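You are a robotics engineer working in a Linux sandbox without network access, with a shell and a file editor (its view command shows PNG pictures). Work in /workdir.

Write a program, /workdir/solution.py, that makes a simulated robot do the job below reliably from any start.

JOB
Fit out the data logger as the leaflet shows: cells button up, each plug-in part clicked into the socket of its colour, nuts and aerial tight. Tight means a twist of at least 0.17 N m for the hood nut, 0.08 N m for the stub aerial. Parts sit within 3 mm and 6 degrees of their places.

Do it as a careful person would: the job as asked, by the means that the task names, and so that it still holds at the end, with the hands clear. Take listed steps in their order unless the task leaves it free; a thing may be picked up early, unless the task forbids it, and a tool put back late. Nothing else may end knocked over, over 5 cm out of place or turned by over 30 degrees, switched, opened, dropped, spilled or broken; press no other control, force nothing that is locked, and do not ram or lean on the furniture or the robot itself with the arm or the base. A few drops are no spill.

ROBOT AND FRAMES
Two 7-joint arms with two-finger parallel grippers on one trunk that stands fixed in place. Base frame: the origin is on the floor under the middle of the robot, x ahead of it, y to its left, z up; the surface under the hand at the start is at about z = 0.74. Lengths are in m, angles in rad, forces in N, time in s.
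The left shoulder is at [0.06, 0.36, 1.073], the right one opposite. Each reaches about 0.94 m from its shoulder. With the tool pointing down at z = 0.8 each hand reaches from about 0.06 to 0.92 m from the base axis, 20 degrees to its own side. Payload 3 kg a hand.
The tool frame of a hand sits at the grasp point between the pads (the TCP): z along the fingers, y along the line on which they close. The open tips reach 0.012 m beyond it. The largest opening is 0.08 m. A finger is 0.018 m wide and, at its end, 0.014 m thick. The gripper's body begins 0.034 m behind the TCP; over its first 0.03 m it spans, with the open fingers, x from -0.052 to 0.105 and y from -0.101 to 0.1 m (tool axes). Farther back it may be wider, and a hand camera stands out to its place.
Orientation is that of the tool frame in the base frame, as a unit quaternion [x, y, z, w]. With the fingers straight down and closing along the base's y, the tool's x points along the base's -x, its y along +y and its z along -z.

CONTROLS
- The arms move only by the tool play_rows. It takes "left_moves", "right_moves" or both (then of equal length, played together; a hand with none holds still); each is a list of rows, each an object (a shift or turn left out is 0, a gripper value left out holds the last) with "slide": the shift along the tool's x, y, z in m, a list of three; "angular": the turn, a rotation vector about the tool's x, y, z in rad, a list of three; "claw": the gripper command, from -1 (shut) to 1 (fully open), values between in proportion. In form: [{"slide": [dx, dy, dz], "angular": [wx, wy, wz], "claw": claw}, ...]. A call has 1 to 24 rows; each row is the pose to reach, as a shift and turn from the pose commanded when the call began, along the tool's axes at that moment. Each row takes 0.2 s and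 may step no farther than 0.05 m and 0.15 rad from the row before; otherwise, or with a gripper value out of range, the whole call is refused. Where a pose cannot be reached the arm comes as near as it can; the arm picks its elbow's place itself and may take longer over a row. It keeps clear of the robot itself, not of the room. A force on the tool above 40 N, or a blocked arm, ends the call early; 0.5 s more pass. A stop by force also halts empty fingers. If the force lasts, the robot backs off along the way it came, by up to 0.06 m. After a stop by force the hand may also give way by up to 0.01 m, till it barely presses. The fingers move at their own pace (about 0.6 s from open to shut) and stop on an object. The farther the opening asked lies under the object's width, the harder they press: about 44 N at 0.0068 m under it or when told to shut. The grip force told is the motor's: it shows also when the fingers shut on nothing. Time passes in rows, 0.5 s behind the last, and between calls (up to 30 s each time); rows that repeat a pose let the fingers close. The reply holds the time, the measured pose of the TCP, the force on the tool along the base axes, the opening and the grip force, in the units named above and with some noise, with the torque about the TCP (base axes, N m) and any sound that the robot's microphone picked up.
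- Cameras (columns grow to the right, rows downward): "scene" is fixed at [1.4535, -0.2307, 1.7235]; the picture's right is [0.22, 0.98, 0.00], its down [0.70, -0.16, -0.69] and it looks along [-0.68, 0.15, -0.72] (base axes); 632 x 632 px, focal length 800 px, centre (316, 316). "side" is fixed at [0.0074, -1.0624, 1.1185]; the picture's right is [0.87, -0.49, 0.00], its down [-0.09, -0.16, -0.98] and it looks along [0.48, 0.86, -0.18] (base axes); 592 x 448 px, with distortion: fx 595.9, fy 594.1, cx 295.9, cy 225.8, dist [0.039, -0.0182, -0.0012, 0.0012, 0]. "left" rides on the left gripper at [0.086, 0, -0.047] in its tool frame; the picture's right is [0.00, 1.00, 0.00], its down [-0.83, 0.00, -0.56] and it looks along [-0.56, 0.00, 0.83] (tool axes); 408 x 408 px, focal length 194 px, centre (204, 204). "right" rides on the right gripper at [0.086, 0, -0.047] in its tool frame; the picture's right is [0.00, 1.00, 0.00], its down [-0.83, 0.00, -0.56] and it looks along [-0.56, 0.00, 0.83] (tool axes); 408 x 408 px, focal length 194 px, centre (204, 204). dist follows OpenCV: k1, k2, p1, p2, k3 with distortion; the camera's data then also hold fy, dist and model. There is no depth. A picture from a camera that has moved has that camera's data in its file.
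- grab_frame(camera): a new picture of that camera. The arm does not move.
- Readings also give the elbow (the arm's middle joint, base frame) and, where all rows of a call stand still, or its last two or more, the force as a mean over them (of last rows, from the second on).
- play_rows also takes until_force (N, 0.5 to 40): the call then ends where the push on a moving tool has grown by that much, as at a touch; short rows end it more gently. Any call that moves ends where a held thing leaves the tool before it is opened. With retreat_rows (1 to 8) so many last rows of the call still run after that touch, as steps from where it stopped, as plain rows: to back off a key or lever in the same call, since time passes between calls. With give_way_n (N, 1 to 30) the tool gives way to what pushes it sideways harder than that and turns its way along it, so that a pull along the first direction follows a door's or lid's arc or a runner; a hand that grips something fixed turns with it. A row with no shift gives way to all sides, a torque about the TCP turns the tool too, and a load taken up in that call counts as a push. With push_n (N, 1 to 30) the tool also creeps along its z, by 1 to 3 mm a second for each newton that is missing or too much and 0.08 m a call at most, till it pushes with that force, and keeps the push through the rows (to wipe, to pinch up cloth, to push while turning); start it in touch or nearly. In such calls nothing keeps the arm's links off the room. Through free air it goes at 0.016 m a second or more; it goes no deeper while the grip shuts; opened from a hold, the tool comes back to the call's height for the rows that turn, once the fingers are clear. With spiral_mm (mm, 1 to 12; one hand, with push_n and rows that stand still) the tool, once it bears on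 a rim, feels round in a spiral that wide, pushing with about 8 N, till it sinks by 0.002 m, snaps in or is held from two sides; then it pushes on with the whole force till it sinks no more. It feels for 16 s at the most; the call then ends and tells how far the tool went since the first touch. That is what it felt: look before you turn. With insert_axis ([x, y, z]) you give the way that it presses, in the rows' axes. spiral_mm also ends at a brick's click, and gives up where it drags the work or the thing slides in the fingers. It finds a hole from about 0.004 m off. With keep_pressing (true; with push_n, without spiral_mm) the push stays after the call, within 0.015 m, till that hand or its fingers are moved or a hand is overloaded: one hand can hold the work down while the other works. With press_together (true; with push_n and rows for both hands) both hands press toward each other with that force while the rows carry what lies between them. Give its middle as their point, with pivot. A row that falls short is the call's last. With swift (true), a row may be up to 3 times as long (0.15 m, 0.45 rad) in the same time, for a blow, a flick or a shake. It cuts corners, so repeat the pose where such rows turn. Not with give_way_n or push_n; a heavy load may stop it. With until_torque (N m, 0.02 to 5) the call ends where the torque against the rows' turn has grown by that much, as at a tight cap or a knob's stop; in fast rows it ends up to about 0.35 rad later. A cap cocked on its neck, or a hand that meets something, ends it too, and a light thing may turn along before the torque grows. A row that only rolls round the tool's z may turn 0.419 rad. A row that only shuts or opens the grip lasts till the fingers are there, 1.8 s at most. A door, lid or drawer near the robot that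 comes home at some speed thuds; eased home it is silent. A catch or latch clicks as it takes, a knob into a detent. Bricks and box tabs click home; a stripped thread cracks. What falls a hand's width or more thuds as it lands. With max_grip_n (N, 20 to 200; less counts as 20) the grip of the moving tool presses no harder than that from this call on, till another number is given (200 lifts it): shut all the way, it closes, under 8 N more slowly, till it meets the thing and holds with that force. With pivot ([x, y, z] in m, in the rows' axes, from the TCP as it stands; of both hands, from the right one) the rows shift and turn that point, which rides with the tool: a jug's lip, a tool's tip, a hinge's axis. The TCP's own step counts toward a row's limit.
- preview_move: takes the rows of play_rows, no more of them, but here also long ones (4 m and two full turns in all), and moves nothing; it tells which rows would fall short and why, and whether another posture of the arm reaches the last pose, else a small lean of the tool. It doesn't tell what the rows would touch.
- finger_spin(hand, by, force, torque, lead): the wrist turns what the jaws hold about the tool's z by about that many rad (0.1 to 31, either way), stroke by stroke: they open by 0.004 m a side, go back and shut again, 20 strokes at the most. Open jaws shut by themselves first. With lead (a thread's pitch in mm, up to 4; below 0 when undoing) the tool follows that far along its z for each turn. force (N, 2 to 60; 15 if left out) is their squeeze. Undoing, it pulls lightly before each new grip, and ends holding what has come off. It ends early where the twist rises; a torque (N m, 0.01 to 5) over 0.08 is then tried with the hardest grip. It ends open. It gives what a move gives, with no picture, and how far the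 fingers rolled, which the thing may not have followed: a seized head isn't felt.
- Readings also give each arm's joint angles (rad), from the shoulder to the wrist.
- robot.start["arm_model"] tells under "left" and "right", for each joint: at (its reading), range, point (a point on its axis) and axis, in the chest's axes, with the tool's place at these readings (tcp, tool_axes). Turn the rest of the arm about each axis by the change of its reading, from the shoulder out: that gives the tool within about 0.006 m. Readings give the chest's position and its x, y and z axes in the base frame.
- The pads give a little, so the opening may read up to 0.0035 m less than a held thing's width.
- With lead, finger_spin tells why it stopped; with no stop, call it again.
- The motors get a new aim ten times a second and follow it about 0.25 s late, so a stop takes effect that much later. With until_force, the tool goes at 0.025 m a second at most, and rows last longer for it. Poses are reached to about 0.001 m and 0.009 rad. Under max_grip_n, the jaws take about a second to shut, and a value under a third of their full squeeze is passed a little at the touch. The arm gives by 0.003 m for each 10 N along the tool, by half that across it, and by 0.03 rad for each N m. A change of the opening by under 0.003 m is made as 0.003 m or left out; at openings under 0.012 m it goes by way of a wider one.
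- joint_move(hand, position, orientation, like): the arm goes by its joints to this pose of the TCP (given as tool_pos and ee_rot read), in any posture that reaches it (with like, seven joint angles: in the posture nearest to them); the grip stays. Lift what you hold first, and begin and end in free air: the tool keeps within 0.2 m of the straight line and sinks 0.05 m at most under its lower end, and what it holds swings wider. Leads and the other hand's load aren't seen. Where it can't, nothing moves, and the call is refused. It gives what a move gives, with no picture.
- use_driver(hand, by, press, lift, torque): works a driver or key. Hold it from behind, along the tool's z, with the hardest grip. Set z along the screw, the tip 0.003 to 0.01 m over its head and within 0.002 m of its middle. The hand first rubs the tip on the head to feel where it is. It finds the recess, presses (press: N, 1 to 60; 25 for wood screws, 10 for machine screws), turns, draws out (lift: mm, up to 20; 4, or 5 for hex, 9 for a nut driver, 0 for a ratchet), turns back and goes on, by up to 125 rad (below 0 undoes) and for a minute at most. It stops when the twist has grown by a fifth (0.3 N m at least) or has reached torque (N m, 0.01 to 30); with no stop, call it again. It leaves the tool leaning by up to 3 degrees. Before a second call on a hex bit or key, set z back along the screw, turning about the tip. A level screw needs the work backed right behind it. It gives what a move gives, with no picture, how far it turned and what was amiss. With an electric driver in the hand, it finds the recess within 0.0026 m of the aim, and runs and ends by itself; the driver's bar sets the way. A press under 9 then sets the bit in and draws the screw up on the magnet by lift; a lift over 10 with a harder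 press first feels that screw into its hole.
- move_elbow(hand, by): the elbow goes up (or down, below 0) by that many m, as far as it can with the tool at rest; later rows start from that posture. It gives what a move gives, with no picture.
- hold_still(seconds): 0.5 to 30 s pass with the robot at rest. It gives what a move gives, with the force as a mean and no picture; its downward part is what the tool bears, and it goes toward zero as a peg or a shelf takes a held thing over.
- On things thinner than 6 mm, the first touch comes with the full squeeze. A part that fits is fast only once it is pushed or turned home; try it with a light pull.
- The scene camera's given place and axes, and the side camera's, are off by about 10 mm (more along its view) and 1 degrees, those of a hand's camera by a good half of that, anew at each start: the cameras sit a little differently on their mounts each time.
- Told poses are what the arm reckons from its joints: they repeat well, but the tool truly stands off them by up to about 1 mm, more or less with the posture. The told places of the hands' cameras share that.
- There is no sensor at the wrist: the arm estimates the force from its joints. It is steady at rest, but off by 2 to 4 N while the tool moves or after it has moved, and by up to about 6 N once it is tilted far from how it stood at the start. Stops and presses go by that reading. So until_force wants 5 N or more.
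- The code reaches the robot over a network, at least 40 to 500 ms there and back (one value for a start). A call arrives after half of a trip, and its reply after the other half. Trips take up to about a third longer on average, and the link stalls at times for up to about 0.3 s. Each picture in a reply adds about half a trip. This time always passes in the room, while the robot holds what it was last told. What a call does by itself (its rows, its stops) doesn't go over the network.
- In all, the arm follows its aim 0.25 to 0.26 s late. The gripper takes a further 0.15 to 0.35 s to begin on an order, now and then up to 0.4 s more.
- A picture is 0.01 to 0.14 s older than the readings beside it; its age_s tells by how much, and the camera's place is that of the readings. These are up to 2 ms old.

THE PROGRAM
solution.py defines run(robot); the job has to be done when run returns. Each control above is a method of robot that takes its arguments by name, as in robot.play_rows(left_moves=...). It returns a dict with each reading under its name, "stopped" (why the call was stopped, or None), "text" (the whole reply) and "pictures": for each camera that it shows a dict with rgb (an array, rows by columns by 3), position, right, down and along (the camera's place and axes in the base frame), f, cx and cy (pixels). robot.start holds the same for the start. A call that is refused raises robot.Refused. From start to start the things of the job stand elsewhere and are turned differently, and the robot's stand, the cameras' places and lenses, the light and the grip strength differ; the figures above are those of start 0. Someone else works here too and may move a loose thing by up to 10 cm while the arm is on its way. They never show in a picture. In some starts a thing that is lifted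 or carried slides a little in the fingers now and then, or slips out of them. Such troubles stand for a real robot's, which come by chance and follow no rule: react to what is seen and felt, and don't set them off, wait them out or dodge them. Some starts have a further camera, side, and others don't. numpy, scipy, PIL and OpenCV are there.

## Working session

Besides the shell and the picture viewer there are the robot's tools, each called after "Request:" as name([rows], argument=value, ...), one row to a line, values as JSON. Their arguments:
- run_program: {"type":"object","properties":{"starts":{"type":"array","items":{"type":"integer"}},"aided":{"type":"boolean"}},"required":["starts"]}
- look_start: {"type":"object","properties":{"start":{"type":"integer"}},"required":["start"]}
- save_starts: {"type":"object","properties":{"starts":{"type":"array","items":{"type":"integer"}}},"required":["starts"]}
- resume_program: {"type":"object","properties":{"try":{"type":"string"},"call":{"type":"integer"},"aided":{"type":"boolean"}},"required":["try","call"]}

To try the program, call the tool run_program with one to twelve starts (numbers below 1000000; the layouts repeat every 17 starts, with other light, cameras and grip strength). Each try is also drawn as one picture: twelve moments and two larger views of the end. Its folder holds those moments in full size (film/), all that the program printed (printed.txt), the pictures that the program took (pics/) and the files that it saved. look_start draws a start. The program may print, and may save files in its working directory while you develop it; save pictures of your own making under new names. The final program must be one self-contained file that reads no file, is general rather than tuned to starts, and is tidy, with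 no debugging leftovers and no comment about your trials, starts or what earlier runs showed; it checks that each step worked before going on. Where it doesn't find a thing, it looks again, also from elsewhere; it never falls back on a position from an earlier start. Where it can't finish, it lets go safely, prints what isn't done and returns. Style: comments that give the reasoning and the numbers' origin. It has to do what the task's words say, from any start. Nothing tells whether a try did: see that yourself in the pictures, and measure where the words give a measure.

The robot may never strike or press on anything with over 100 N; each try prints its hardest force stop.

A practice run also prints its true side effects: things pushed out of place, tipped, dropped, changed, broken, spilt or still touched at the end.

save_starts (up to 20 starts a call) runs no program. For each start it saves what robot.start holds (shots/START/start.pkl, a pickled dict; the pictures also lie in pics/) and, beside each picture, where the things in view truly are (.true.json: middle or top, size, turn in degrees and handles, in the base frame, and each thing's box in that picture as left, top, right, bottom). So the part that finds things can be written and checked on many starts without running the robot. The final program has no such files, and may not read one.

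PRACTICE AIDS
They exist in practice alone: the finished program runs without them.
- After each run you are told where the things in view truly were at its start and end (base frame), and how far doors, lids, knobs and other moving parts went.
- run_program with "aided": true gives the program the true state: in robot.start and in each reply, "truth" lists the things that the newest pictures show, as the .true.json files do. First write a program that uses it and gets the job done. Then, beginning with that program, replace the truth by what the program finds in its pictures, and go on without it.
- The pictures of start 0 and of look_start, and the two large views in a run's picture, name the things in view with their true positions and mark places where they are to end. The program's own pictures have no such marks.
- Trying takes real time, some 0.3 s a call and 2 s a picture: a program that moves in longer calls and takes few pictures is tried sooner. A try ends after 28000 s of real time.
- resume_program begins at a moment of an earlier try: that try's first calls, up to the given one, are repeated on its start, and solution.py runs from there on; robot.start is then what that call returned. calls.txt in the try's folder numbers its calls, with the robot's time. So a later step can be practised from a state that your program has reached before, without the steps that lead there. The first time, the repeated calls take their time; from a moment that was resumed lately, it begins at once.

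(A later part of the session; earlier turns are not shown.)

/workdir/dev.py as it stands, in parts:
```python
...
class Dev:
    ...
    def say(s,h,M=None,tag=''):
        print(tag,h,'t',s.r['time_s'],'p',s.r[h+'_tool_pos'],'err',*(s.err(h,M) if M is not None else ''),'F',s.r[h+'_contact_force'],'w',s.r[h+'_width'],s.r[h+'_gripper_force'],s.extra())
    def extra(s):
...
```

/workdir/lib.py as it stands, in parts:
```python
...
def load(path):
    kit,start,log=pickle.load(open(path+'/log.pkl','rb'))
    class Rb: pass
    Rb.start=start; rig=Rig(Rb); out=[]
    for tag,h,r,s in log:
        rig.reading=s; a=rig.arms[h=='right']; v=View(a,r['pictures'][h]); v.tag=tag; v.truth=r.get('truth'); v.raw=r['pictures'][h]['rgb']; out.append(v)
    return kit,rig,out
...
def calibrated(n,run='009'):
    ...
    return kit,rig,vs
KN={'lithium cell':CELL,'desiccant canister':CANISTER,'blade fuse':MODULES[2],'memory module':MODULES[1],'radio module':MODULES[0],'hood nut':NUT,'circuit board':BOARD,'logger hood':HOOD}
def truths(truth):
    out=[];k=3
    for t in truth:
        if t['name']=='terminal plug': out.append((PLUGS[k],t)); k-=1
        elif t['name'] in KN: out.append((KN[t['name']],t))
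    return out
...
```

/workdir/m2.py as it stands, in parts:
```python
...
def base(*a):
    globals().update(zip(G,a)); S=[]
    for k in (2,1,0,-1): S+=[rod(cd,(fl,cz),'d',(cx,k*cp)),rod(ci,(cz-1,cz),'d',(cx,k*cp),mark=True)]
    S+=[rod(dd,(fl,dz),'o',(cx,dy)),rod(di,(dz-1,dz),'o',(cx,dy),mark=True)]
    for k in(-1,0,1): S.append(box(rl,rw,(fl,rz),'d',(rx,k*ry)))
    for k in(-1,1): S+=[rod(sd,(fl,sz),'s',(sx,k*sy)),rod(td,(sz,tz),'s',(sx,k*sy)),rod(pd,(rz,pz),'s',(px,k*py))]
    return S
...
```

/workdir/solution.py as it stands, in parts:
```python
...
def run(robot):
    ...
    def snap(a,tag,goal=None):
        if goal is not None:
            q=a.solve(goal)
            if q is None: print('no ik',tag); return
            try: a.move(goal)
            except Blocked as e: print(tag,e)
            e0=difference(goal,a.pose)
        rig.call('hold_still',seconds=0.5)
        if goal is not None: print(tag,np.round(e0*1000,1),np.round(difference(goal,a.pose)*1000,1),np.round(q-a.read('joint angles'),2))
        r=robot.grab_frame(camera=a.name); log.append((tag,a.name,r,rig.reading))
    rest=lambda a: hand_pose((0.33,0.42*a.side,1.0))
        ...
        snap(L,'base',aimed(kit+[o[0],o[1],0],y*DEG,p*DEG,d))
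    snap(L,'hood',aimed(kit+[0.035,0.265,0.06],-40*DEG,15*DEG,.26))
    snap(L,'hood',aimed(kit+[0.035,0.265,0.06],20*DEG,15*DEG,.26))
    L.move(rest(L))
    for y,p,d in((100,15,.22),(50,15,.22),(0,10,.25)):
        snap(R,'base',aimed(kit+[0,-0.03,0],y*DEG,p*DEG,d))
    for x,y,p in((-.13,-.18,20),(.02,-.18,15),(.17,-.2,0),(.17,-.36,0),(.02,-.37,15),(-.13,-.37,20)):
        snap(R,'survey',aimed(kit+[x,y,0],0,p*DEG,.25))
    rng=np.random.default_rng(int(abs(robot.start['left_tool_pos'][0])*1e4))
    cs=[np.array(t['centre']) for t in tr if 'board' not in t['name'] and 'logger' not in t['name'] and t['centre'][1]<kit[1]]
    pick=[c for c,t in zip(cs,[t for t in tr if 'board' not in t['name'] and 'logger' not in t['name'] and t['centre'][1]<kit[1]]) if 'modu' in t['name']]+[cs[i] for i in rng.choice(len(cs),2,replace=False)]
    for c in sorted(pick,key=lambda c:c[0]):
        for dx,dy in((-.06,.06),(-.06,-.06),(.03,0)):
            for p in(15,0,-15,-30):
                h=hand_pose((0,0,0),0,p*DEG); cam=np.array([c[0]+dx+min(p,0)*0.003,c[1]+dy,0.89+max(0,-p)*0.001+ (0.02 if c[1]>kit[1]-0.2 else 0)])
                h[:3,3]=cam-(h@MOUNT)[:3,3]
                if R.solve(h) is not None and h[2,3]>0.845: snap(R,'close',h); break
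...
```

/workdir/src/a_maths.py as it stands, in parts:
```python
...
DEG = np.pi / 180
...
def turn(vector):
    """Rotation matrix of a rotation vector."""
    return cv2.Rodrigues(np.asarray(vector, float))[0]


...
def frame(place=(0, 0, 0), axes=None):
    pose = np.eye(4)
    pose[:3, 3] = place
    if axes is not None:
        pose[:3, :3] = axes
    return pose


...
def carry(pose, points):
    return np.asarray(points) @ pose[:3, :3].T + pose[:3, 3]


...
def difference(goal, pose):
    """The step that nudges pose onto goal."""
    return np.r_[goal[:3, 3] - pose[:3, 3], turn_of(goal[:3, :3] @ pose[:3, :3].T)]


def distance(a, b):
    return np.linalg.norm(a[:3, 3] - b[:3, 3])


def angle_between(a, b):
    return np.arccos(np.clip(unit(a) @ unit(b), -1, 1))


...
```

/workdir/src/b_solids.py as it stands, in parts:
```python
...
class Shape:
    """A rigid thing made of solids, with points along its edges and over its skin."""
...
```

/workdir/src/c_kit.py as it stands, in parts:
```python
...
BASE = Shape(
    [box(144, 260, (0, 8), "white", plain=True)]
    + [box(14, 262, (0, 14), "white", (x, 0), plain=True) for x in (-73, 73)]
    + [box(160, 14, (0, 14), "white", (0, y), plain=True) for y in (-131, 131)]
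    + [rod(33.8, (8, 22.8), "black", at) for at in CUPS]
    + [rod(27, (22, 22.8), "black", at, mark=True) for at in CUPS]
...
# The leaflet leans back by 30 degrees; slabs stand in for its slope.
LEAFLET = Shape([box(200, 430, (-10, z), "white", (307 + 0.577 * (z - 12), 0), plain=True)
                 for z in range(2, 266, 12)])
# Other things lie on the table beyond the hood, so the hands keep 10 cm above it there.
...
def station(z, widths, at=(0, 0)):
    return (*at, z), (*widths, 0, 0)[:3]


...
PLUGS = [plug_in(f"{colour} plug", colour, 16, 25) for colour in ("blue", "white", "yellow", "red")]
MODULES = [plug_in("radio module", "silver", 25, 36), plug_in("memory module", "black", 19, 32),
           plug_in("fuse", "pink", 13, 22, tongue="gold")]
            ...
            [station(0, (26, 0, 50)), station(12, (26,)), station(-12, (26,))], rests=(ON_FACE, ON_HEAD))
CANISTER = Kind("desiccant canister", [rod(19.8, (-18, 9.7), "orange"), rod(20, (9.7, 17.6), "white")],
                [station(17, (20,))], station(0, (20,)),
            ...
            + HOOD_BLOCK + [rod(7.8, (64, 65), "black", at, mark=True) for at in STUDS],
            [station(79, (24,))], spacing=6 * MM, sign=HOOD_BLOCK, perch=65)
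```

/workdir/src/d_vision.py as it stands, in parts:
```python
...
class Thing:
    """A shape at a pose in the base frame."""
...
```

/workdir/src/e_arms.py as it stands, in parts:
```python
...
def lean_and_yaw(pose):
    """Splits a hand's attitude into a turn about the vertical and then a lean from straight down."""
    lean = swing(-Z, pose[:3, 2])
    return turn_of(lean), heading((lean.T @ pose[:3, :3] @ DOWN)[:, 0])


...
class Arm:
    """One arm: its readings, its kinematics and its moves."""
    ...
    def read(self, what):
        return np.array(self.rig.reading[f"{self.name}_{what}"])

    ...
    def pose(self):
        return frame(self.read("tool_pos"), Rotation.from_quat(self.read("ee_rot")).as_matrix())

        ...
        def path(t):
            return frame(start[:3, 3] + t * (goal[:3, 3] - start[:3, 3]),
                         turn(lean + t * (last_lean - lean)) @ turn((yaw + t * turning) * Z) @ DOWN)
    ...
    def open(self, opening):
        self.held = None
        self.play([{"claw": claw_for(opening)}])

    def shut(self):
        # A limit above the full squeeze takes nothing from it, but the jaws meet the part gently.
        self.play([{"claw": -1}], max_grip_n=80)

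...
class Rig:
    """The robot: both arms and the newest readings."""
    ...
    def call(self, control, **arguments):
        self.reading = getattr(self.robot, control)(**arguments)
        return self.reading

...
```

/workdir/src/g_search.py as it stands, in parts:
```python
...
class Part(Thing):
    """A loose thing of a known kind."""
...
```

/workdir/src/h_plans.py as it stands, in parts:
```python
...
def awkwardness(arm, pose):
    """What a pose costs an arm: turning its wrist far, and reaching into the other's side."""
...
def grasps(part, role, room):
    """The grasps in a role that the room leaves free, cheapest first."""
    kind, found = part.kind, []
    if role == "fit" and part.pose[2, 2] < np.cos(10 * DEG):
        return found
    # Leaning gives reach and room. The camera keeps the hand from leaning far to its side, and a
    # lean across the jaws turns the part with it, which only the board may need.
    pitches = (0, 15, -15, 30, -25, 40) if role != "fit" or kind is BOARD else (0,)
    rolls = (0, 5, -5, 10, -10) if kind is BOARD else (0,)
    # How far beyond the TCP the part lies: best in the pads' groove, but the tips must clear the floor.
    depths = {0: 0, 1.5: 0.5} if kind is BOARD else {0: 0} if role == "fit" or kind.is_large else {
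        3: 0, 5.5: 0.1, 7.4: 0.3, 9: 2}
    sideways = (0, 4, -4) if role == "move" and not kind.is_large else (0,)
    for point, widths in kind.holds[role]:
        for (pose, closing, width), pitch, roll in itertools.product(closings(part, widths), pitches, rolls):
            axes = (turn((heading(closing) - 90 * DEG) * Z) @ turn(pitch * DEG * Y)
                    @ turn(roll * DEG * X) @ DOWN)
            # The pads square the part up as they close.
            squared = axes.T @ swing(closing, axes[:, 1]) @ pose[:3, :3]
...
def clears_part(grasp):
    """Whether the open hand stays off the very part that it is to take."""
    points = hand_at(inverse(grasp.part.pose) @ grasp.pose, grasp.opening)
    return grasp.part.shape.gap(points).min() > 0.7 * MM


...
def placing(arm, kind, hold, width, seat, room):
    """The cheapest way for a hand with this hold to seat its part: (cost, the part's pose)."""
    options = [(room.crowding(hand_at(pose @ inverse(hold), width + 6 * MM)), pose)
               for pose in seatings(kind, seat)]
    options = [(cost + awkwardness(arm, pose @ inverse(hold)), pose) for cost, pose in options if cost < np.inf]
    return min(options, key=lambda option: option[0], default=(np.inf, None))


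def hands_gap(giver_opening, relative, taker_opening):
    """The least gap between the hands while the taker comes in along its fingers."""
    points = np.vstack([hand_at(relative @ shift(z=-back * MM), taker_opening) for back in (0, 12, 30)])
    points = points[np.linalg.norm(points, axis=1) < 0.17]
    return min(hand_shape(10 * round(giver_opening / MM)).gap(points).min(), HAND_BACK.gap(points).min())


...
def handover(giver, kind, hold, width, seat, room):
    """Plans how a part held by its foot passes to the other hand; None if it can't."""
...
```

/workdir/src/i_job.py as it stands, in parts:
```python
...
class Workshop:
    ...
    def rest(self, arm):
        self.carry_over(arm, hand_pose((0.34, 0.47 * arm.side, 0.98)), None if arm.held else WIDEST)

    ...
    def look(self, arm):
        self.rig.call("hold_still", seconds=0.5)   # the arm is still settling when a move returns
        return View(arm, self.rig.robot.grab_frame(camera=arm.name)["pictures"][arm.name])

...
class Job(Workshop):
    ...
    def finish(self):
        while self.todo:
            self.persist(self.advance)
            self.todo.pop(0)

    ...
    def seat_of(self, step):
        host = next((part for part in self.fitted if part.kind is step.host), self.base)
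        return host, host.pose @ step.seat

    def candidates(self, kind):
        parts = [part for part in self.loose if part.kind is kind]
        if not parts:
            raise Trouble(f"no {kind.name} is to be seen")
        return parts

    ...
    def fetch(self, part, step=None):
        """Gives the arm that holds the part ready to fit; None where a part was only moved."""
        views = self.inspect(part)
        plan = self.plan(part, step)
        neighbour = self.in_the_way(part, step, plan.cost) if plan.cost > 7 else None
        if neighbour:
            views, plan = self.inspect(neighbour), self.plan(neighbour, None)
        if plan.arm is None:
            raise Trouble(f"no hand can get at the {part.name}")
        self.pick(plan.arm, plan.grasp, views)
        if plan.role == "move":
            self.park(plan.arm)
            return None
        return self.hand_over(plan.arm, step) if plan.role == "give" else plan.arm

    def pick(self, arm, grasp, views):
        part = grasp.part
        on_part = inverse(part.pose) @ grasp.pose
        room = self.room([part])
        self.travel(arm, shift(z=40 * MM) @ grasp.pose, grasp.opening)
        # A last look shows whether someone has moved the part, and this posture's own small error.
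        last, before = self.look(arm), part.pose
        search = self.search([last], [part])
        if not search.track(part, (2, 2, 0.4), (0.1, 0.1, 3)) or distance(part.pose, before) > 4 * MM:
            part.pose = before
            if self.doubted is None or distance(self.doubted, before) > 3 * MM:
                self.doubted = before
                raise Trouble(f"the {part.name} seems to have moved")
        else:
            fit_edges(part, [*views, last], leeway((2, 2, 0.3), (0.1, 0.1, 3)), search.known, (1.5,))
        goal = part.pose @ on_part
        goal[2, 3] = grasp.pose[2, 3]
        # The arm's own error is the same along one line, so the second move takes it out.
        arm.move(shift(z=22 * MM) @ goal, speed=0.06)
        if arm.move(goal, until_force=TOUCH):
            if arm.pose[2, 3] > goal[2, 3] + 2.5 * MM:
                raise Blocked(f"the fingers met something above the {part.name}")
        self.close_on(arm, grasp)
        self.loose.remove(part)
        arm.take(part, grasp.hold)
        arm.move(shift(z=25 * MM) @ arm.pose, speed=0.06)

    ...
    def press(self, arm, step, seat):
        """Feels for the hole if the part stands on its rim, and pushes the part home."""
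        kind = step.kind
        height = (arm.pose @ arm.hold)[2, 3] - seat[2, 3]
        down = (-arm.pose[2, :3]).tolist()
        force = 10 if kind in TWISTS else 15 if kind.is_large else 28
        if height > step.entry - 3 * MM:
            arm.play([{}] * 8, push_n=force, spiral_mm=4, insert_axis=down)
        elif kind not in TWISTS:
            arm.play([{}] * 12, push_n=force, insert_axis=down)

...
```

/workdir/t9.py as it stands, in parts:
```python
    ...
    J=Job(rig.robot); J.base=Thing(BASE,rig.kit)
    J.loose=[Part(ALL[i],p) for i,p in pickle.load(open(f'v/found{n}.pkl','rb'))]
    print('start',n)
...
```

```bash
cd /workdir; python - <<'E'
s=open('src/c_kit.py').read()
s=s.replace('''LEAFLET = Shape([box(200, 430, (-10, z), "white", (307 + 0.577 * (z - 12), 0), plain=True)
                 for z in range(2, 266, 12)])''','''LEAFLET = Shape([box(200, 430, (-10, top), "white", (313 + 0.577 * below, 0), plain=True)
                 for below, top in itertools.pairwise([*range(-10, 90, 4), *range(90, 271, 20)])])''')
s=s.replace("[station(79, (24,))]","[station(79.5, (24,))]")
open('src/c_kit.py','w').write(s)
E
cat > t10.py <<'E'
from lib import *
ALL=[s.kind for s in STEPS]
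n=int(sys.argv[1])
kit,rig,vs=calibrated(n)
J=Job(rig.robot); J.base=Thing(BASE,rig.kit)
J.loose=[Part(ALL[i],p) for i,p in pickle.load(open(f'v/found{n}.pkl','rb'))]
for k,step in enumerate(STEPS):
    part=J.candidates(step.kind)[0]
    if k in map(int,sys.argv[2:]):
        room=J.room([part]); seat=J.seat_of(step)[1]
        for role in('fit','give'):
            G=grasps(part,role,room); print(step.name,role,len(G))
            for g in G[:4]:
                l,y=lean_and_yaw(g.pose)
                s=f'   {g.cost:.1f} yaw {y/DEG:.0f} lean {np.linalg.norm(l)/DEG:.0f} clears {clears_part(g)} awk {[round(awkwardness(a,g.pose),1) for a in J.arms]}'
                for a in J.arms:
                    t=(a,step.kind,g.hold,g.width,seat,room)
                    s+=f' {placing(*t)[0]:.1f}' if role=='fit' else f' {(h:=handover(*t)) and round(h.grasp.cost,1)}'
                if role=='give':
                    s+=' gaps '+str([round(1000*hands_gap(g.width,g.hold@frame(step.kind.holds['fit'][0][0],turn(a*DEG*Z)@DOWN),step.kind.holds['fit'][0][1].max()+0.012),1) for a in(0,90,180,270)])
                print(s.replace('np.float64',''))
    J.loose.remove(part); part.pose=J.seat_of(step)[1]; J.fitted.append(part)
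E
python t10.py 4 5 6 7 8 9 12 13
```

```text
circuit board fit 22
   1.0 yaw -90 lean 0 clears True awk [(0.1), inf] 0.4 inf
   1.0 yaw 90 lean 0 clears True awk [(0.4), inf] inf 0.6
   1.2 yaw -90 lean 0 clears True awk [(0.1), inf] 0.4 inf
   1.2 yaw 90 lean 0 clears True awk [(0.4), inf] inf 0.5
circuit board give 0
blue plug fit 0
blue plug give 0
white plug fit 0
white plug give 0
yellow plug fit 0
yellow plug give 0
red plug fit 0
red plug give 0
fuse fit 0
fuse give 0
hood fit 2
   0.0 yaw 178 lean 0 clears False awk [(0.4), inf] 0.1 0.3
   0.0 yaw -2 lean 0 clears False awk [(0.0), inf] 0.1 0.3
hood give 0
```

```bash
cd /workdir; sed -i 's/depths = {0: 0, 1.5: 0.5} if kind is BOARD else {0: 0} if role == "fit" or kind.is_large else {/depths = {0: 0, 1.5: 0.5} if role == "fit" or kind.is_large else {/' src/h_plans.py
cat > devwrap.py <<'E'


# ================= development harness (not part of the final program)
import pickle, time as _time, traceback, os
np.set_printoptions(precision=1, suppress=True, linewidth=200)
class _D: robot=None; truth=None; log=None; calls=0; job=None; pics=0; t=0; rec=[]
def L(*a): print(f'[{_D.t:6.1f} c{_D.calls} p{_D.pics}]',*a,file=_D.log,flush=True)
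_KN={'lithium cell':CELL,'desiccant canister':CANISTER,'blade fuse':MODULES[2],'memory module':MODULES[1],'radio module':MODULES[0],'hood nut':NUT,'circuit board':BOARD,'logger hood':HOOD}
def _err(p):
    if not _D.truth or not hasattr(p,'kind'): return ''
    c=[t for t in _D.truth if _KN.get(t['name']) is p.kind or (t['name']=='terminal plug' and p.kind in PLUGS)]
    if not c: return ''
    mid=carry(p.pose,p.shape.middle); t=min(c,key=lambda t:np.linalg.norm(t['centre']-mid))
    return f" ERR {(mid-t['centre'])*1000} tilt {angle_between(p.pose[:3,2],Z)/DEG:.0f}/{t['tilt']}"
def _d6(d): return np.r_[d[:3]*1000,d[3:]/DEG]
class _Proxy:
    def __init__(s,r): s._r=r; s.start=r.start; s.Refused=r.Refused
    def __getattr__(s,n):
        f=getattr(s._r,n)
        def g(**k):
            _D.calls+=1
            try: r=f(**k)
            except s._r.Refused as e: L('REFUSED',n,str(e)[:300]); _D.rec.append((n,str(e))); raise
            rr={a:b for a,b in r.items() if a not in('pictures',)}
            if n=='grab_frame':
                _D.pics+=1; _D.truth=r.get('truth')
                rr['pictures']={c:{**p,'rgb':cv2.imencode('.png',np.asarray(p['rgb']))[1]} for c,p in r['pictures'].items() if c==k['camera']}
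            else: _D.t=r['time_s']
            _D.rec.append((n,rr)); pickle.dump((n,rr),_D.recf); _D.recf.flush()
            extra=[l for l in r['text'].split('\n') if any(w in l for w in('heard','went since','rolled','felt','short','note'))]
            opts={a:b for a,b in k.items() if not a.endswith('_moves') and a not in('seconds','camera','max_grip_n','insert_axis')}
            if r['stopped'] or extra or (opts and list(opts)!=['until_force']):
                h=k.get('hand') or ('left' if 'left_moves' in k else 'right')
                L('   call',n,opts,'->',r['stopped'],extra,np.array(r[h+'_tool_pos'])*1000,'F',r[h+'_contact_force'],'w',r[h+'_width'])
            return r
        return g
def _wrap(cls,name,after=None,before=None):
    f=getattr(cls,name)
    def g(self,*a,**k):
        pre=before(self,*a,**k) if before else None
        try: r=f(self,*a,**k)
        except Trouble as e:
            if not getattr(e,'seen',0): e.seen=1; L('TROUBLE in',name,':',e)
            raise
        if after: after(self,r,pre,*a,**k)
        return r
    setattr(cls,name,g)
def _pl(p):
    if p.arm is None: return 'NONE'
    g=p.grasp; l,y=lean_and_yaw(g.pose)
    return f'{g.part.name} {p.arm.name} {p.role} cost {p.cost:.1f}/{g.cost:.1f} yaw {y/DEG:.0f} lean {np.linalg.norm(l)/DEG:.0f} w {g.width*1000:.0f}/{g.opening*1000:.0f} at {g.pose[:3,3]*1000}'
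def _pp(p): return f'{p.name} {p.place*1000} q {getattr(p,"quality",0):.2f}{_err(p)}'
_wrap(Search,'track',lambda s,r,pre,p,sh,tu,axes=np.eye(3):L('   track',p.name,'moved',_d6(np.kron(np.eye(2),axes).T@difference(p.pose,pre)),f'q {p.quality:.2f}',_err(p)),lambda s,p,*a:p.pose)
_wrap(Workshop,'inspect',lambda s,r,pre,p:L('  inspect',len(r),_pp(p),'moved',round(distance(pre,p.pose)*1000,1)),lambda s,p:p.pose)
_wrap(Workshop,'survey',lambda s,r,pre,*a:[L('  survey',len(s.loose),'of',len(a[0]))]+[L('     ',f'{p.name} {p.place*1000} tilt {angle_between(p.pose[:3,2],Z)/DEG:.0f} q {p.quality:.2f}') for p in s.loose if not s.fitted or p.quality<0.3 or p.kind is s.todo[0].kind])
_wrap(Workshop,'calibrate',lambda s,r,pre,a:L('  calibrate',a.name,len(r),difference(a.mount,a.told_mount)*1000,s.base.place*1000))
_wrap(Job,'pick',lambda s,r,pre,a,g,v:L('  picked w',a.width),lambda s,a,g,v:L('  pick',_pl(_D.plans.get(id(g)))))
_D.plans={}
_wrap(Job,'plan',lambda s,r,pre,*a:_D.plans.__setitem__(id(r.grasp),r))
_wrap(Job,'hand_over',lambda s,r,pre,*a:L('  handed over w',r.width))
_wrap(Job,'park',lambda s,r,pre,a:L('  parked',_pp(s.loose[-1])))
_wrap(Job,'press',lambda s,r,pre,a,st,seat:L('  press: before',pre,'after',((a.pose@a.hold)[:3,3]-seat[:3,3])*1000),lambda s,a,st,seat:((a.pose@a.hold)[:3,3]-seat[:3,3])*1000)
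_wrap(Job,'confirm',lambda s,r,pre,a,p,st,seat:L('  FITTED',st.name,(p.place-seat[:3,3])*1000))
for _n in('fit','tighten','fetch','recover','travel'): _wrap(Job if _n!='travel' else Workshop,_n)
_KINDS=[s.kind for s in STEPS]
def _snap(j):
    L('STEP',j.todo[0].name,f'cpu {_time.process_time():.0f}')
    st=dict(base=j.base.pose,todo=len(j.todo),loose=[(_KINDS.index(p.kind),p.pose,p.moves) for p in j.loose],fitted=[(_KINDS.index(p.kind),p.pose,0) for p in j.fitted],
            arms=[{k:v for k,v in a.__dict__.items() if k not in('rig','held')} for a in j.arms],calls=_D.calls,reading={k:v for k,v in j.rig.reading.items() if k!='pictures'})
    pickle.dump(st,open(f'state{_D.calls:04}.pkl','wb'))
_wrap(Job,'advance',None,_snap)
def _restore(robot,st):
    j=Job.__new__(Job); j.rig=Rig.__new__(Rig); j.rig.robot=robot; j.rig.reading=st['reading']; j.arms=j.rig.arms=[Arm.__new__(Arm) for _ in range(2)]
    for a,d in zip(j.arms,st['arms']): a.__dict__.update(d); a.rig=j.rig; a.held=None
    j.base=Thing(BASE,st['base']); j.todo=list(STEPS[len(STEPS)-st['todo']:]); j.doubted=None
    def mk(i,p,m): q=Part(_KINDS[i],p); q.moves=m; return q
    j.loose=[mk(*x) for x in st['loose']]; j.fitted=[mk(*x) for x in st['fitted']]
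    return j
_run=run
def run(robot):
    _D.log=open('log.txt','w'); _D.recf=open('rec.pkl','wb')
    pickle.dump({k:v for k,v in robot.start.items()},_D.recf)
    robot=_Proxy(robot)
    try:
        if robot.start.get('time_s',1)>0:
            st=pickle.load(open('/workdir/resume.pkl','rb')); _D.calls=st['calls']; j=_restore(robot,st)
            j.rig.call('hold_still',seconds=0.5)
            if os.path.exists('/workdir/hook.py'): exec(open('/workdir/hook.py').read(),globals(),dict(j=j))
            else:
                try: j.finish()
                except Trouble as e: print('gave up',e)
                for a in j.arms: j.rest(a)
        else: _run(robot)
    except BaseException:
        L(traceback.format_exc()); print('CRASH',traceback.format_exc()[-300:])
    L('END',f'cpu {_time.process_time():.0f}')
E
cat > build.sh <<'E'
#!/bin/bash
# build.sh dev|final
cd /workdir; cat src/*.py > solution.py
[ "$1" = dev ] && cat devwrap.py >> solution.py
mkdir -p bak; cp solution.py bak/$(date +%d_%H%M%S)_$1.py
python -c "import ast;ast.parse(open('solution.py').read())"; wc -l solution.py
E
chmod +x build.sh; ./build.sh dev; python -c "import solution"
```

```text
1914 solution.py
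```

Request:
run_program(starts=[2,9], aided=true)

```text
start 2: the program ran to its end; ended at 271 s after 155 calls; force stops 0; side effects: none; picture: runs/010_start2/film.png
truly, at the start (base frame, m): lithium cell middle [0.815, -0.075, 0.775], turned -90.0 degrees; lithium cell middle [0.815, -0.13, 0.775], turned -90.0 degrees; lithium cell middle [0.886, -0.162, 0.765], turned -160.0 degrees; lithium cell middle [0.875, -0.283, 0.765], turned 30.0 degrees; desiccant canister middle [0.734, -0.143, 0.768], turned 155.0 degrees; circuit board middle [0.807, 0.09, 0.768], turned -90.0 degrees; logger hood middle [0.7, 0.327, 0.797], turned 5.0 degrees; terminal plug middle [0.598, -0.336, 0.746], turned -6.0 degrees; terminal plug middle [0.549, -0.173, 0.756], turned 153.0 degrees; terminal plug middle [0.634, -0.086, 0.756], turned -113.0 degrees; terminal plug middle [0.587, -0.088, 0.756], turned -180.0 degrees; blade fuse middle [0.462, -0.196, 0.746], turned -179.0 degrees; memory module middle [0.519, -0.238, 0.746], turned -39.0 degrees; radio module middle [0.692, -0.118, 0.756], turned -13.0 degrees; hood nut middle [0.78, -0.252, 0.76], turned -18.0 degrees; hood nut middle [0.697, -0.215, 0.76], turned -158.0 degrees
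truly, at the end (base frame, m): lithium cell middle [0.815, -0.075, 0.775], turned -90.0 degrees; lithium cell middle [0.815, -0.13, 0.775], turned -90.0 degrees; lithium cell middle [0.886, -0.162, 0.765], turned -160.0 degrees; lithium cell middle [0.875, -0.283, 0.765], turned 30.0 degrees; desiccant canister middle [0.734, -0.143, 0.768], turned 155.0 degrees; circuit board middle [0.807, 0.09, 0.768], turned -90.0 degrees; logger hood middle [0.7, 0.327, 0.797], turned 5.0 degrees; terminal plug middle [0.598, -0.336, 0.746], turned -6.0 degrees; terminal plug middle [0.549, -0.173, 0.756], turned 153.0 degrees; terminal plug middle [0.634, -0.086, 0.756], turned -113.0 degrees; terminal plug middle [0.587, -0.088, 0.756], turned -180.0 degrees; blade fuse middle [0.462, -0.196, 0.746], turned -179.0 degrees; memory module middle [0.519, -0.238, 0.746], turned -39.0 degrees; radio module middle [0.692, -0.118, 0.756], turned -13.0 degrees; hood nut middle [0.78, -0.252, 0.76], turned -18.0 degrees; hood nut middle [0.697, -0.215, 0.76], turned -158.0 degrees
cell 1: the right arm fell short
cell 1: the right arm fell short
cell 1: the right arm fell short
cell 1: the right arm fell short
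cell 1: the right arm fell short
cell 1: the right arm fell short
cell 1: the right arm fell short
cell 1: the right arm fell short
cell 1: the right arm fell short
cell 1: the right arm fell short
cell 1: the right arm fell short
cell 1: the right arm fell short
Giving up, as too many attempts have failed. Not done: cell 1, cell 2, cell 3, cell 4, desiccant canister, circuit board, blue plug, white plug, yellow plug, red plug, radio module, memory module, fuse, hood, nut 1, nut 2, aerial.
While clearing the hands: the right arm fell short

start 9: the program ran to its end; ended at 996 s after 502 calls; force stops 0; side effects: none; picture: runs/010_start9/film.png
truly, at the start (base frame, m): lithium cell middle [0.765, -0.125, 0.775], turned -90.0 degrees; lithium cell middle [0.765, -0.18, 0.775], turned -90.0 degrees; lithium cell middle [0.82, -0.237, 0.765], turned -91.0 degrees; lithium cell middle [0.777, -0.316, 0.775], turned 152.0 degrees; desiccant canister middle [0.727, -0.344, 0.75], turned 176.0 degrees; circuit board middle [0.757, 0.04, 0.768], turned -90.0 degrees; logger hood middle [0.639, 0.365, 0.797], turned -179.0 degrees; terminal plug middle [0.604, -0.385, 0.746], turned -100.0 degrees; terminal plug middle [0.567, -0.135, 0.756], turned 26.0 degrees; terminal plug middle [0.5, -0.147, 0.756], turned -132.0 degrees; terminal plug middle [0.408, -0.218, 0.746], turned 19.0 degrees; blade fuse middle [0.489, -0.218, 0.756], turned 89.0 degrees; memory module middle [0.511, -0.341, 0.749], turned 156.0 degrees; radio module middle [0.669, -0.148, 0.756], turned 67.0 degrees; hood nut middle [0.667, -0.211, 0.76], turned -96.0 degrees; hood nut middle [0.737, -0.229, 0.76], turned -71.0 degrees
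truly, at the end (base frame, m): lithium cell middle [0.765, -0.125, 0.775], turned -90.0 degrees; lithium cell middle [0.765, -0.18, 0.775], turned -90.0 degrees; lithium cell middle [0.82, -0.237, 0.765], turned -91.0 degrees; lithium cell middle [0.647, 0.12, 0.784], turned -148.0 degrees; desiccant canister middle [0.727, -0.344, 0.75], turned 176.0 degrees; circuit board middle [0.757, 0.04, 0.768], turned -90.0 degrees; logger hood middle [0.639, 0.365, 0.797], turned -179.0 degrees; terminal plug middle [0.604, -0.385, 0.746], turned -100.0 degrees; terminal plug middle [0.567, -0.135, 0.756], turned 26.0 degrees; terminal plug middle [0.5, -0.147, 0.756], turned -132.0 degrees; terminal plug middle [0.408, -0.218, 0.746], turned 19.0 degrees; blade fuse middle [0.489, -0.218, 0.756], turned 89.0 degrees; memory module middle [0.511, -0.341, 0.749], turned 156.0 degrees; radio module middle [0.669, -0.148, 0.756], turned 67.0 degrees; hood nut middle [0.667, -0.211, 0.76], turned -96.0 degrees; hood nut middle [0.737, -0.229, 0.76], turned -71.0 degrees
cell 1: the right arm fell short
cell 1: the left arm fell short
cell 1: the cell is not where it was
cell 1: the cell is not where it was
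cell 1: the left arm fell short
cell 1: the left arm fell short
cell 1: the left arm fell short
cell 1: the left arm fell short
cell 1: the left arm fell short
cell 1: the left arm fell short
cell 1: the left arm fell short
cell 1: the left arm fell short
Giving up, as too many attempts have failed. Not done: cell 1, cell 2, cell 3, cell 4, desiccant canister, circuit board, blue plug, white plug, yellow plug, red plug, radio module, memory module, fuse, hood, nut 1, nut 2, aerial.
```

```bash
cd /workdir; cat runs/010_start2/log.txt | cut -c1-260 | head -70; wc -l src/*.py
```

```text
[  25.7 c15 p5]   calibrate left 4 [ -4.   -3.   12.   -1.8  -0.5 -10.5] [660.2  90.2 750.3]
[  53.1 c28 p9]   calibrate right 4 [-0.2 -0.9 -0.2 -4.8 -0.7 -1.6] [660.   90.5 750.4]
[ 109.5 c60 p19]   survey 17 of 17
[ 109.5 c60 p19]       circuit board [806.6  90.8 762.9] tilt 0 q 0.48
[ 109.5 c60 p19]       hood [699.2 327.8 751.1] tilt 0 q 0.27
[ 109.5 c60 p19]       cell [ 815.1 -129.2  774.7] tilt 0 q 0.47
[ 109.5 c60 p19]       cell [815.  -74.2 774.8] tilt 0 q 0.47
[ 109.5 c60 p19]       desiccant canister [ 734.1 -142.3  768. ] tilt 0 q 0.62
[ 109.5 c60 p19]       cell [ 886.2 -160.8  764.9] tilt 0 q 0.38
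[ 109.5 c60 p19]       cell [ 875.6 -281.9  764.8] tilt 0 q 0.43
[ 109.5 c60 p19]       blue plug [587.1 -87.8 756. ] tilt 90 q 0.47
[ 109.5 c60 p19]       red plug [ 598.3 -335.2  745.4] tilt 90 q 0.44
[ 109.5 c60 p19]       yellow plug [ 548.8 -172.4  755.9] tilt 90 q 0.38
[ 109.5 c60 p19]       fuse [ 461.8 -196.1  745.6] tilt 90 q 0.48
[ 109.5 c60 p19]       aerial [ 769.  -198.6  759.2] tilt 96 q 0.36
[ 109.5 c60 p19]       nut [ 780.5 -251.3  759.9] tilt 0 q 0.49
[ 109.5 c60 p19]       nut [ 697.3 -214.2  760. ] tilt 0 q 0.52
[ 109.5 c60 p19]       memory module [ 519.  -237.   745.8] tilt 90 q 0.46
[ 109.5 c60 p19]       radio module [ 692.  -117.7  756. ] tilt 90 q 0.38
[ 109.5 c60 p19]       white plug [634.  -86.  755.9] tilt 90 q 0.36
[ 109.5 c60 p19] STEP cell 1 cpu 27
[ 150.2 c64 p20]    call play_rows {} -> None ['right hand out of reach, approached as far as the arm can: row 21 (row 21: joint 7 at its end (1 is at the shoulder); short by 0.007 m and 0.14 rad)'] [ 780.1 -161.   864.2] F [0.1, 1.6, -1.5] w 0.08
[ 150.2 c64 p20] TROUBLE in travel : the right arm fell short
[ 160.7 c71 p22]    call play_rows {} -> None ['right hand out of reach, approached as far as the arm can: row 1 (row 1: joint 7 at its end (1 is at the shoulder); short by 0.008 m and 0.052 rad)'] [ 779.8 -161.8  863.9] F [1.1, 1.3, -1.5] w 0.08
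[ 161.9 c72 p22]    call play_rows {} -> None ['right hand out of reach, approached as far as the arm can: row 1 (row 1: joint 7 at its end (1 is at the shoulder); short by 0.018 m and 0.14 rad)'] [ 779.8 -161.7  864. ] F [1.0, 1.7, -1.3] w 0.08
[ 161.9 c72 p22] TROUBLE in travel : the right arm fell short
[ 171.1 c79 p24]    call play_rows {} -> None ['right hand out of reach, approached as far as the arm can: row 1 (row 1: joint 7 at its end (1 is at the shoulder); short by 0.009 m and 0.07 rad)'] [ 779.7 -161.6  863.9] F [0.5, 2.4, -1.5] w 0.08
[ 172.2 c80 p24]    call play_rows {} -> None ['right hand out of reach, approached as far as the arm can: row 1 (row 1: joint 7 at its end (1 is at the shoulder); short by 0.018 m and 0.14 rad)'] [ 779.7 -161.6  864. ] F [0.5, 2.5, -1.7] w 0.08
[ 172.2 c80 p24] TROUBLE in travel : the right arm fell short
[ 181.3 c87 p26]    call play_rows {} -> None ['right hand out of reach, approached as far as the arm can: row 1 (row 1: joint 7 at its end (1 is at the shoulder); short by 0.009 m and 0.07 rad)'] [ 779.8 -161.8  864. ] F [1.2, 1.0, -1.0] w 0.08
[ 182.4 c88 p26]    call play_rows {} -> None ['right hand out of reach, approached as far as the arm can: row 1 (row 1: joint 7 at its end (1 is at the shoulder); short by 0.018 m and 0.14 rad)'] [ 779.8 -161.8  863.9] F [1.4, 1.0, -1.0] w 0.08
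[ 182.4 c88 p26] TROUBLE in travel : the right arm fell short
[ 191.6 c95 p28]    call play_rows {} -> None ['right hand out of reach, approached as far as the arm can: row 1 (row 1: joint 7 at its end (1 is at the shoulder); short by 0.009 m and 0.07 rad)'] [ 779.8 -161.7  864. ] F [-0.9, 0.7, -2.0] w 0.08
[ 192.8 c96 p28]    call play_rows {} -> None ['right hand out of reach, approached as far as the arm can: row 1 (row 1: joint 7 at its end (1 is at the shoulder); short by 0.018 m and 0.14 rad)'] [ 779.8 -161.7  864. ] F [-0.8, 0.9, -2.0] w 0.08
[ 192.8 c96 p28] TROUBLE in travel : the right arm fell short
[ 202.1 c103 p30]    call play_rows {} -> None ['right hand out of reach, approached as far as the arm can: row 1 (row 1: joint 7 at its end (1 is at the shoulder); short by 0.009 m and 0.07 rad)'] [ 779.7 -161.6  864. ] F [-1.4, 2.1, -1.7] w 0.08
[ 203.3 c104 p30]    call play_rows {} -> None ['right hand out of reach, approached as far as the arm can: row 1 (row 1: joint 7 at its end (1 is at the shoulder); short by 0.018 m and 0.14 rad)'] [ 779.7 -161.6  864. ] F [-1.5, 2.1, -1.9] w 0.08
[ 203.3 c104 p30] TROUBLE in travel : the right arm fell short
[ 212.5 c111 p32]    call play_rows {} -> None ['right hand out of reach, approached as far as the arm can: row 1 (row 1: joint 7 at its end (1 is at the shoulder); short by 0.009 m and 0.07 rad)'] [ 779.7 -161.6  864. ] F [-1.0, 1.3, -0.4] w 0.08
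[ 213.7 c112 p32]    call play_rows {} -> None ['right hand out of reach, approached as far as the arm can: row 1 (row 1: joint 7 at its end (1 is at the shoulder); short by 0.018 m and 0.14 rad)'] [ 779.7 -161.6  864. ] F [-1.2, 1.3, -0.3] w 0.08
[ 213.7 c112 p32] TROUBLE in travel : the right arm fell short
[ 222.8 c119 p34]    call play_rows {} -> None ['right hand out of reach, approached as far as the arm can: row 1 (row 1: joint 7 at its end (1 is at the shoulder); short by 0.009 m and 0.07 rad)'] [ 779.7 -161.6  864. ] F [-0.7, 0.5, 0.5] w 0.08
[ 224.0 c120 p34]    call play_rows {} -> None ['right hand out of reach, approached as far as the arm can: row 1 (row 1: joint 7 at its end (1 is at the shoulder); short by 0.018 m and 0.14 rad)'] [ 779.7 -161.6  863.9] F [-0.7, 0.5, 0.5] w 0.08
[ 224.0 c120 p34] TROUBLE in travel : the right arm fell short
[ 233.1 c127 p36]    call play_rows {} -> None ['right hand out of reach, approached as far as the arm can: row 1 (row 1: joint 7 at its end (1 is at the shoulder); short by 0.009 m and 0.07 rad)'] [ 779.7 -161.7  863.9] F [-1.0, 1.4, -0.5] w 0.08
[ 234.3 c128 p36]    call play_rows {} -> None ['right hand out of reach, approached as far as the arm can: row 1 (row 1: joint 7 at its end (1 is at the shoulder); short by 0.018 m and 0.14 rad)'] [ 779.7 -161.7  863.9] F [-0.9, 1.5, -0.5] w 0.08
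[ 234.3 c128 p36] TROUBLE in travel : the right arm fell short
[ 243.6 c135 p38]    call play_rows {} -> None ['right hand out of reach, approached as far as the arm can: row 1 (row 1: joint 7 at its end (1 is at the shoulder); short by 0.009 m and 0.07 rad)'] [ 779.8 -161.6  863.9] F [1.6, 1.5, -0.6] w 0.08
[ 244.7 c136 p38]    call play_rows {} -> None ['right hand out of reach, approached as far as the arm can: row 1 (row 1: joint 7 at its end (1 is at the shoulder); short by 0.018 m and 0.14 rad)'] [ 779.8 -161.6  864. ] F [1.6, 1.7, -0.6] w 0.08
[ 244.7 c136 p38] TROUBLE in travel : the right arm fell short
[ 253.8 c143 p40]    call play_rows {} -> None ['right hand out of reach, approached as far as the arm can: row 1 (row 1: joint 7 at its end (1 is at the shoulder); short by 0.009 m and 0.07 rad)'] [ 779.8 -161.8  863.9] F [0.4, 2.3, -3.8] w 0.08
[ 255.0 c144 p40]    call play_rows {} -> None ['right hand out of reach, approached as far as the arm can: row 1 (row 1: joint 7 at its end (1 is at the shoulder); short by 0.018 m and 0.14 rad)'] [ 779.8 -161.8  863.9] F [0.4, 2.2, -3.8] w 0.08
[ 255.0 c144 p40] TROUBLE in travel : the right arm fell short
[ 264.1 c151 p42]    call play_rows {} -> None ['right hand out of reach, approached as far as the arm can: row 1 (row 1: joint 7 at its end (1 is at the shoulder); short by 0.009 m and 0.07 rad)'] [ 779.7 -161.7  863.9] F [0.3, 1.1, -1.5] w 0.08
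[ 265.4 c152 p42]    call play_rows {} -> None ['right hand out of reach, approached as far as the arm can: row 1 (row 1: joint 7 at its end (1 is at the shoulder); short by 0.018 m and 0.14 rad)'] [ 779.7 -161.7  863.9] F [0.1, 1.0, -1.5] w 0.08
[ 265.4 c152 p42] TROUBLE in travel : the right arm fell short
[ 269.4 c154 p42]    call play_rows {} -> None ['right hand out of reach, approached as far as the arm can: row 1 (row 1: joint 7 at its end (1 is at the shoulder); short by 0.009 m and 0.07 rad)'] [ 779.8 -161.7  863.9] F [1.7, 1.6, -1.9] w 0.08
[ 270.5 c155 p42]    call play_rows {} -> None ['right hand out of reach, approached as far as the arm can: row 1 (row 1: joint 7 at its end (1 is at the shoulder); short by 0.018 m and 0.14 rad)'] [ 779.8 -161.7  864. ] F [1.7, 1.7, -1.9] w 0.08
[ 270.5 c155 p42] END cpu 35
   92 src/a_maths.py
  180 src/b_solids.py
  143 src/c_kit.py
  177 src/d_vision.py
  181 src/e_arms.py
   55 src/f_calib.py
  301 src/g_search.py
  223 src/h_plans.py
  466 src/i_job.py
 1818 total
```

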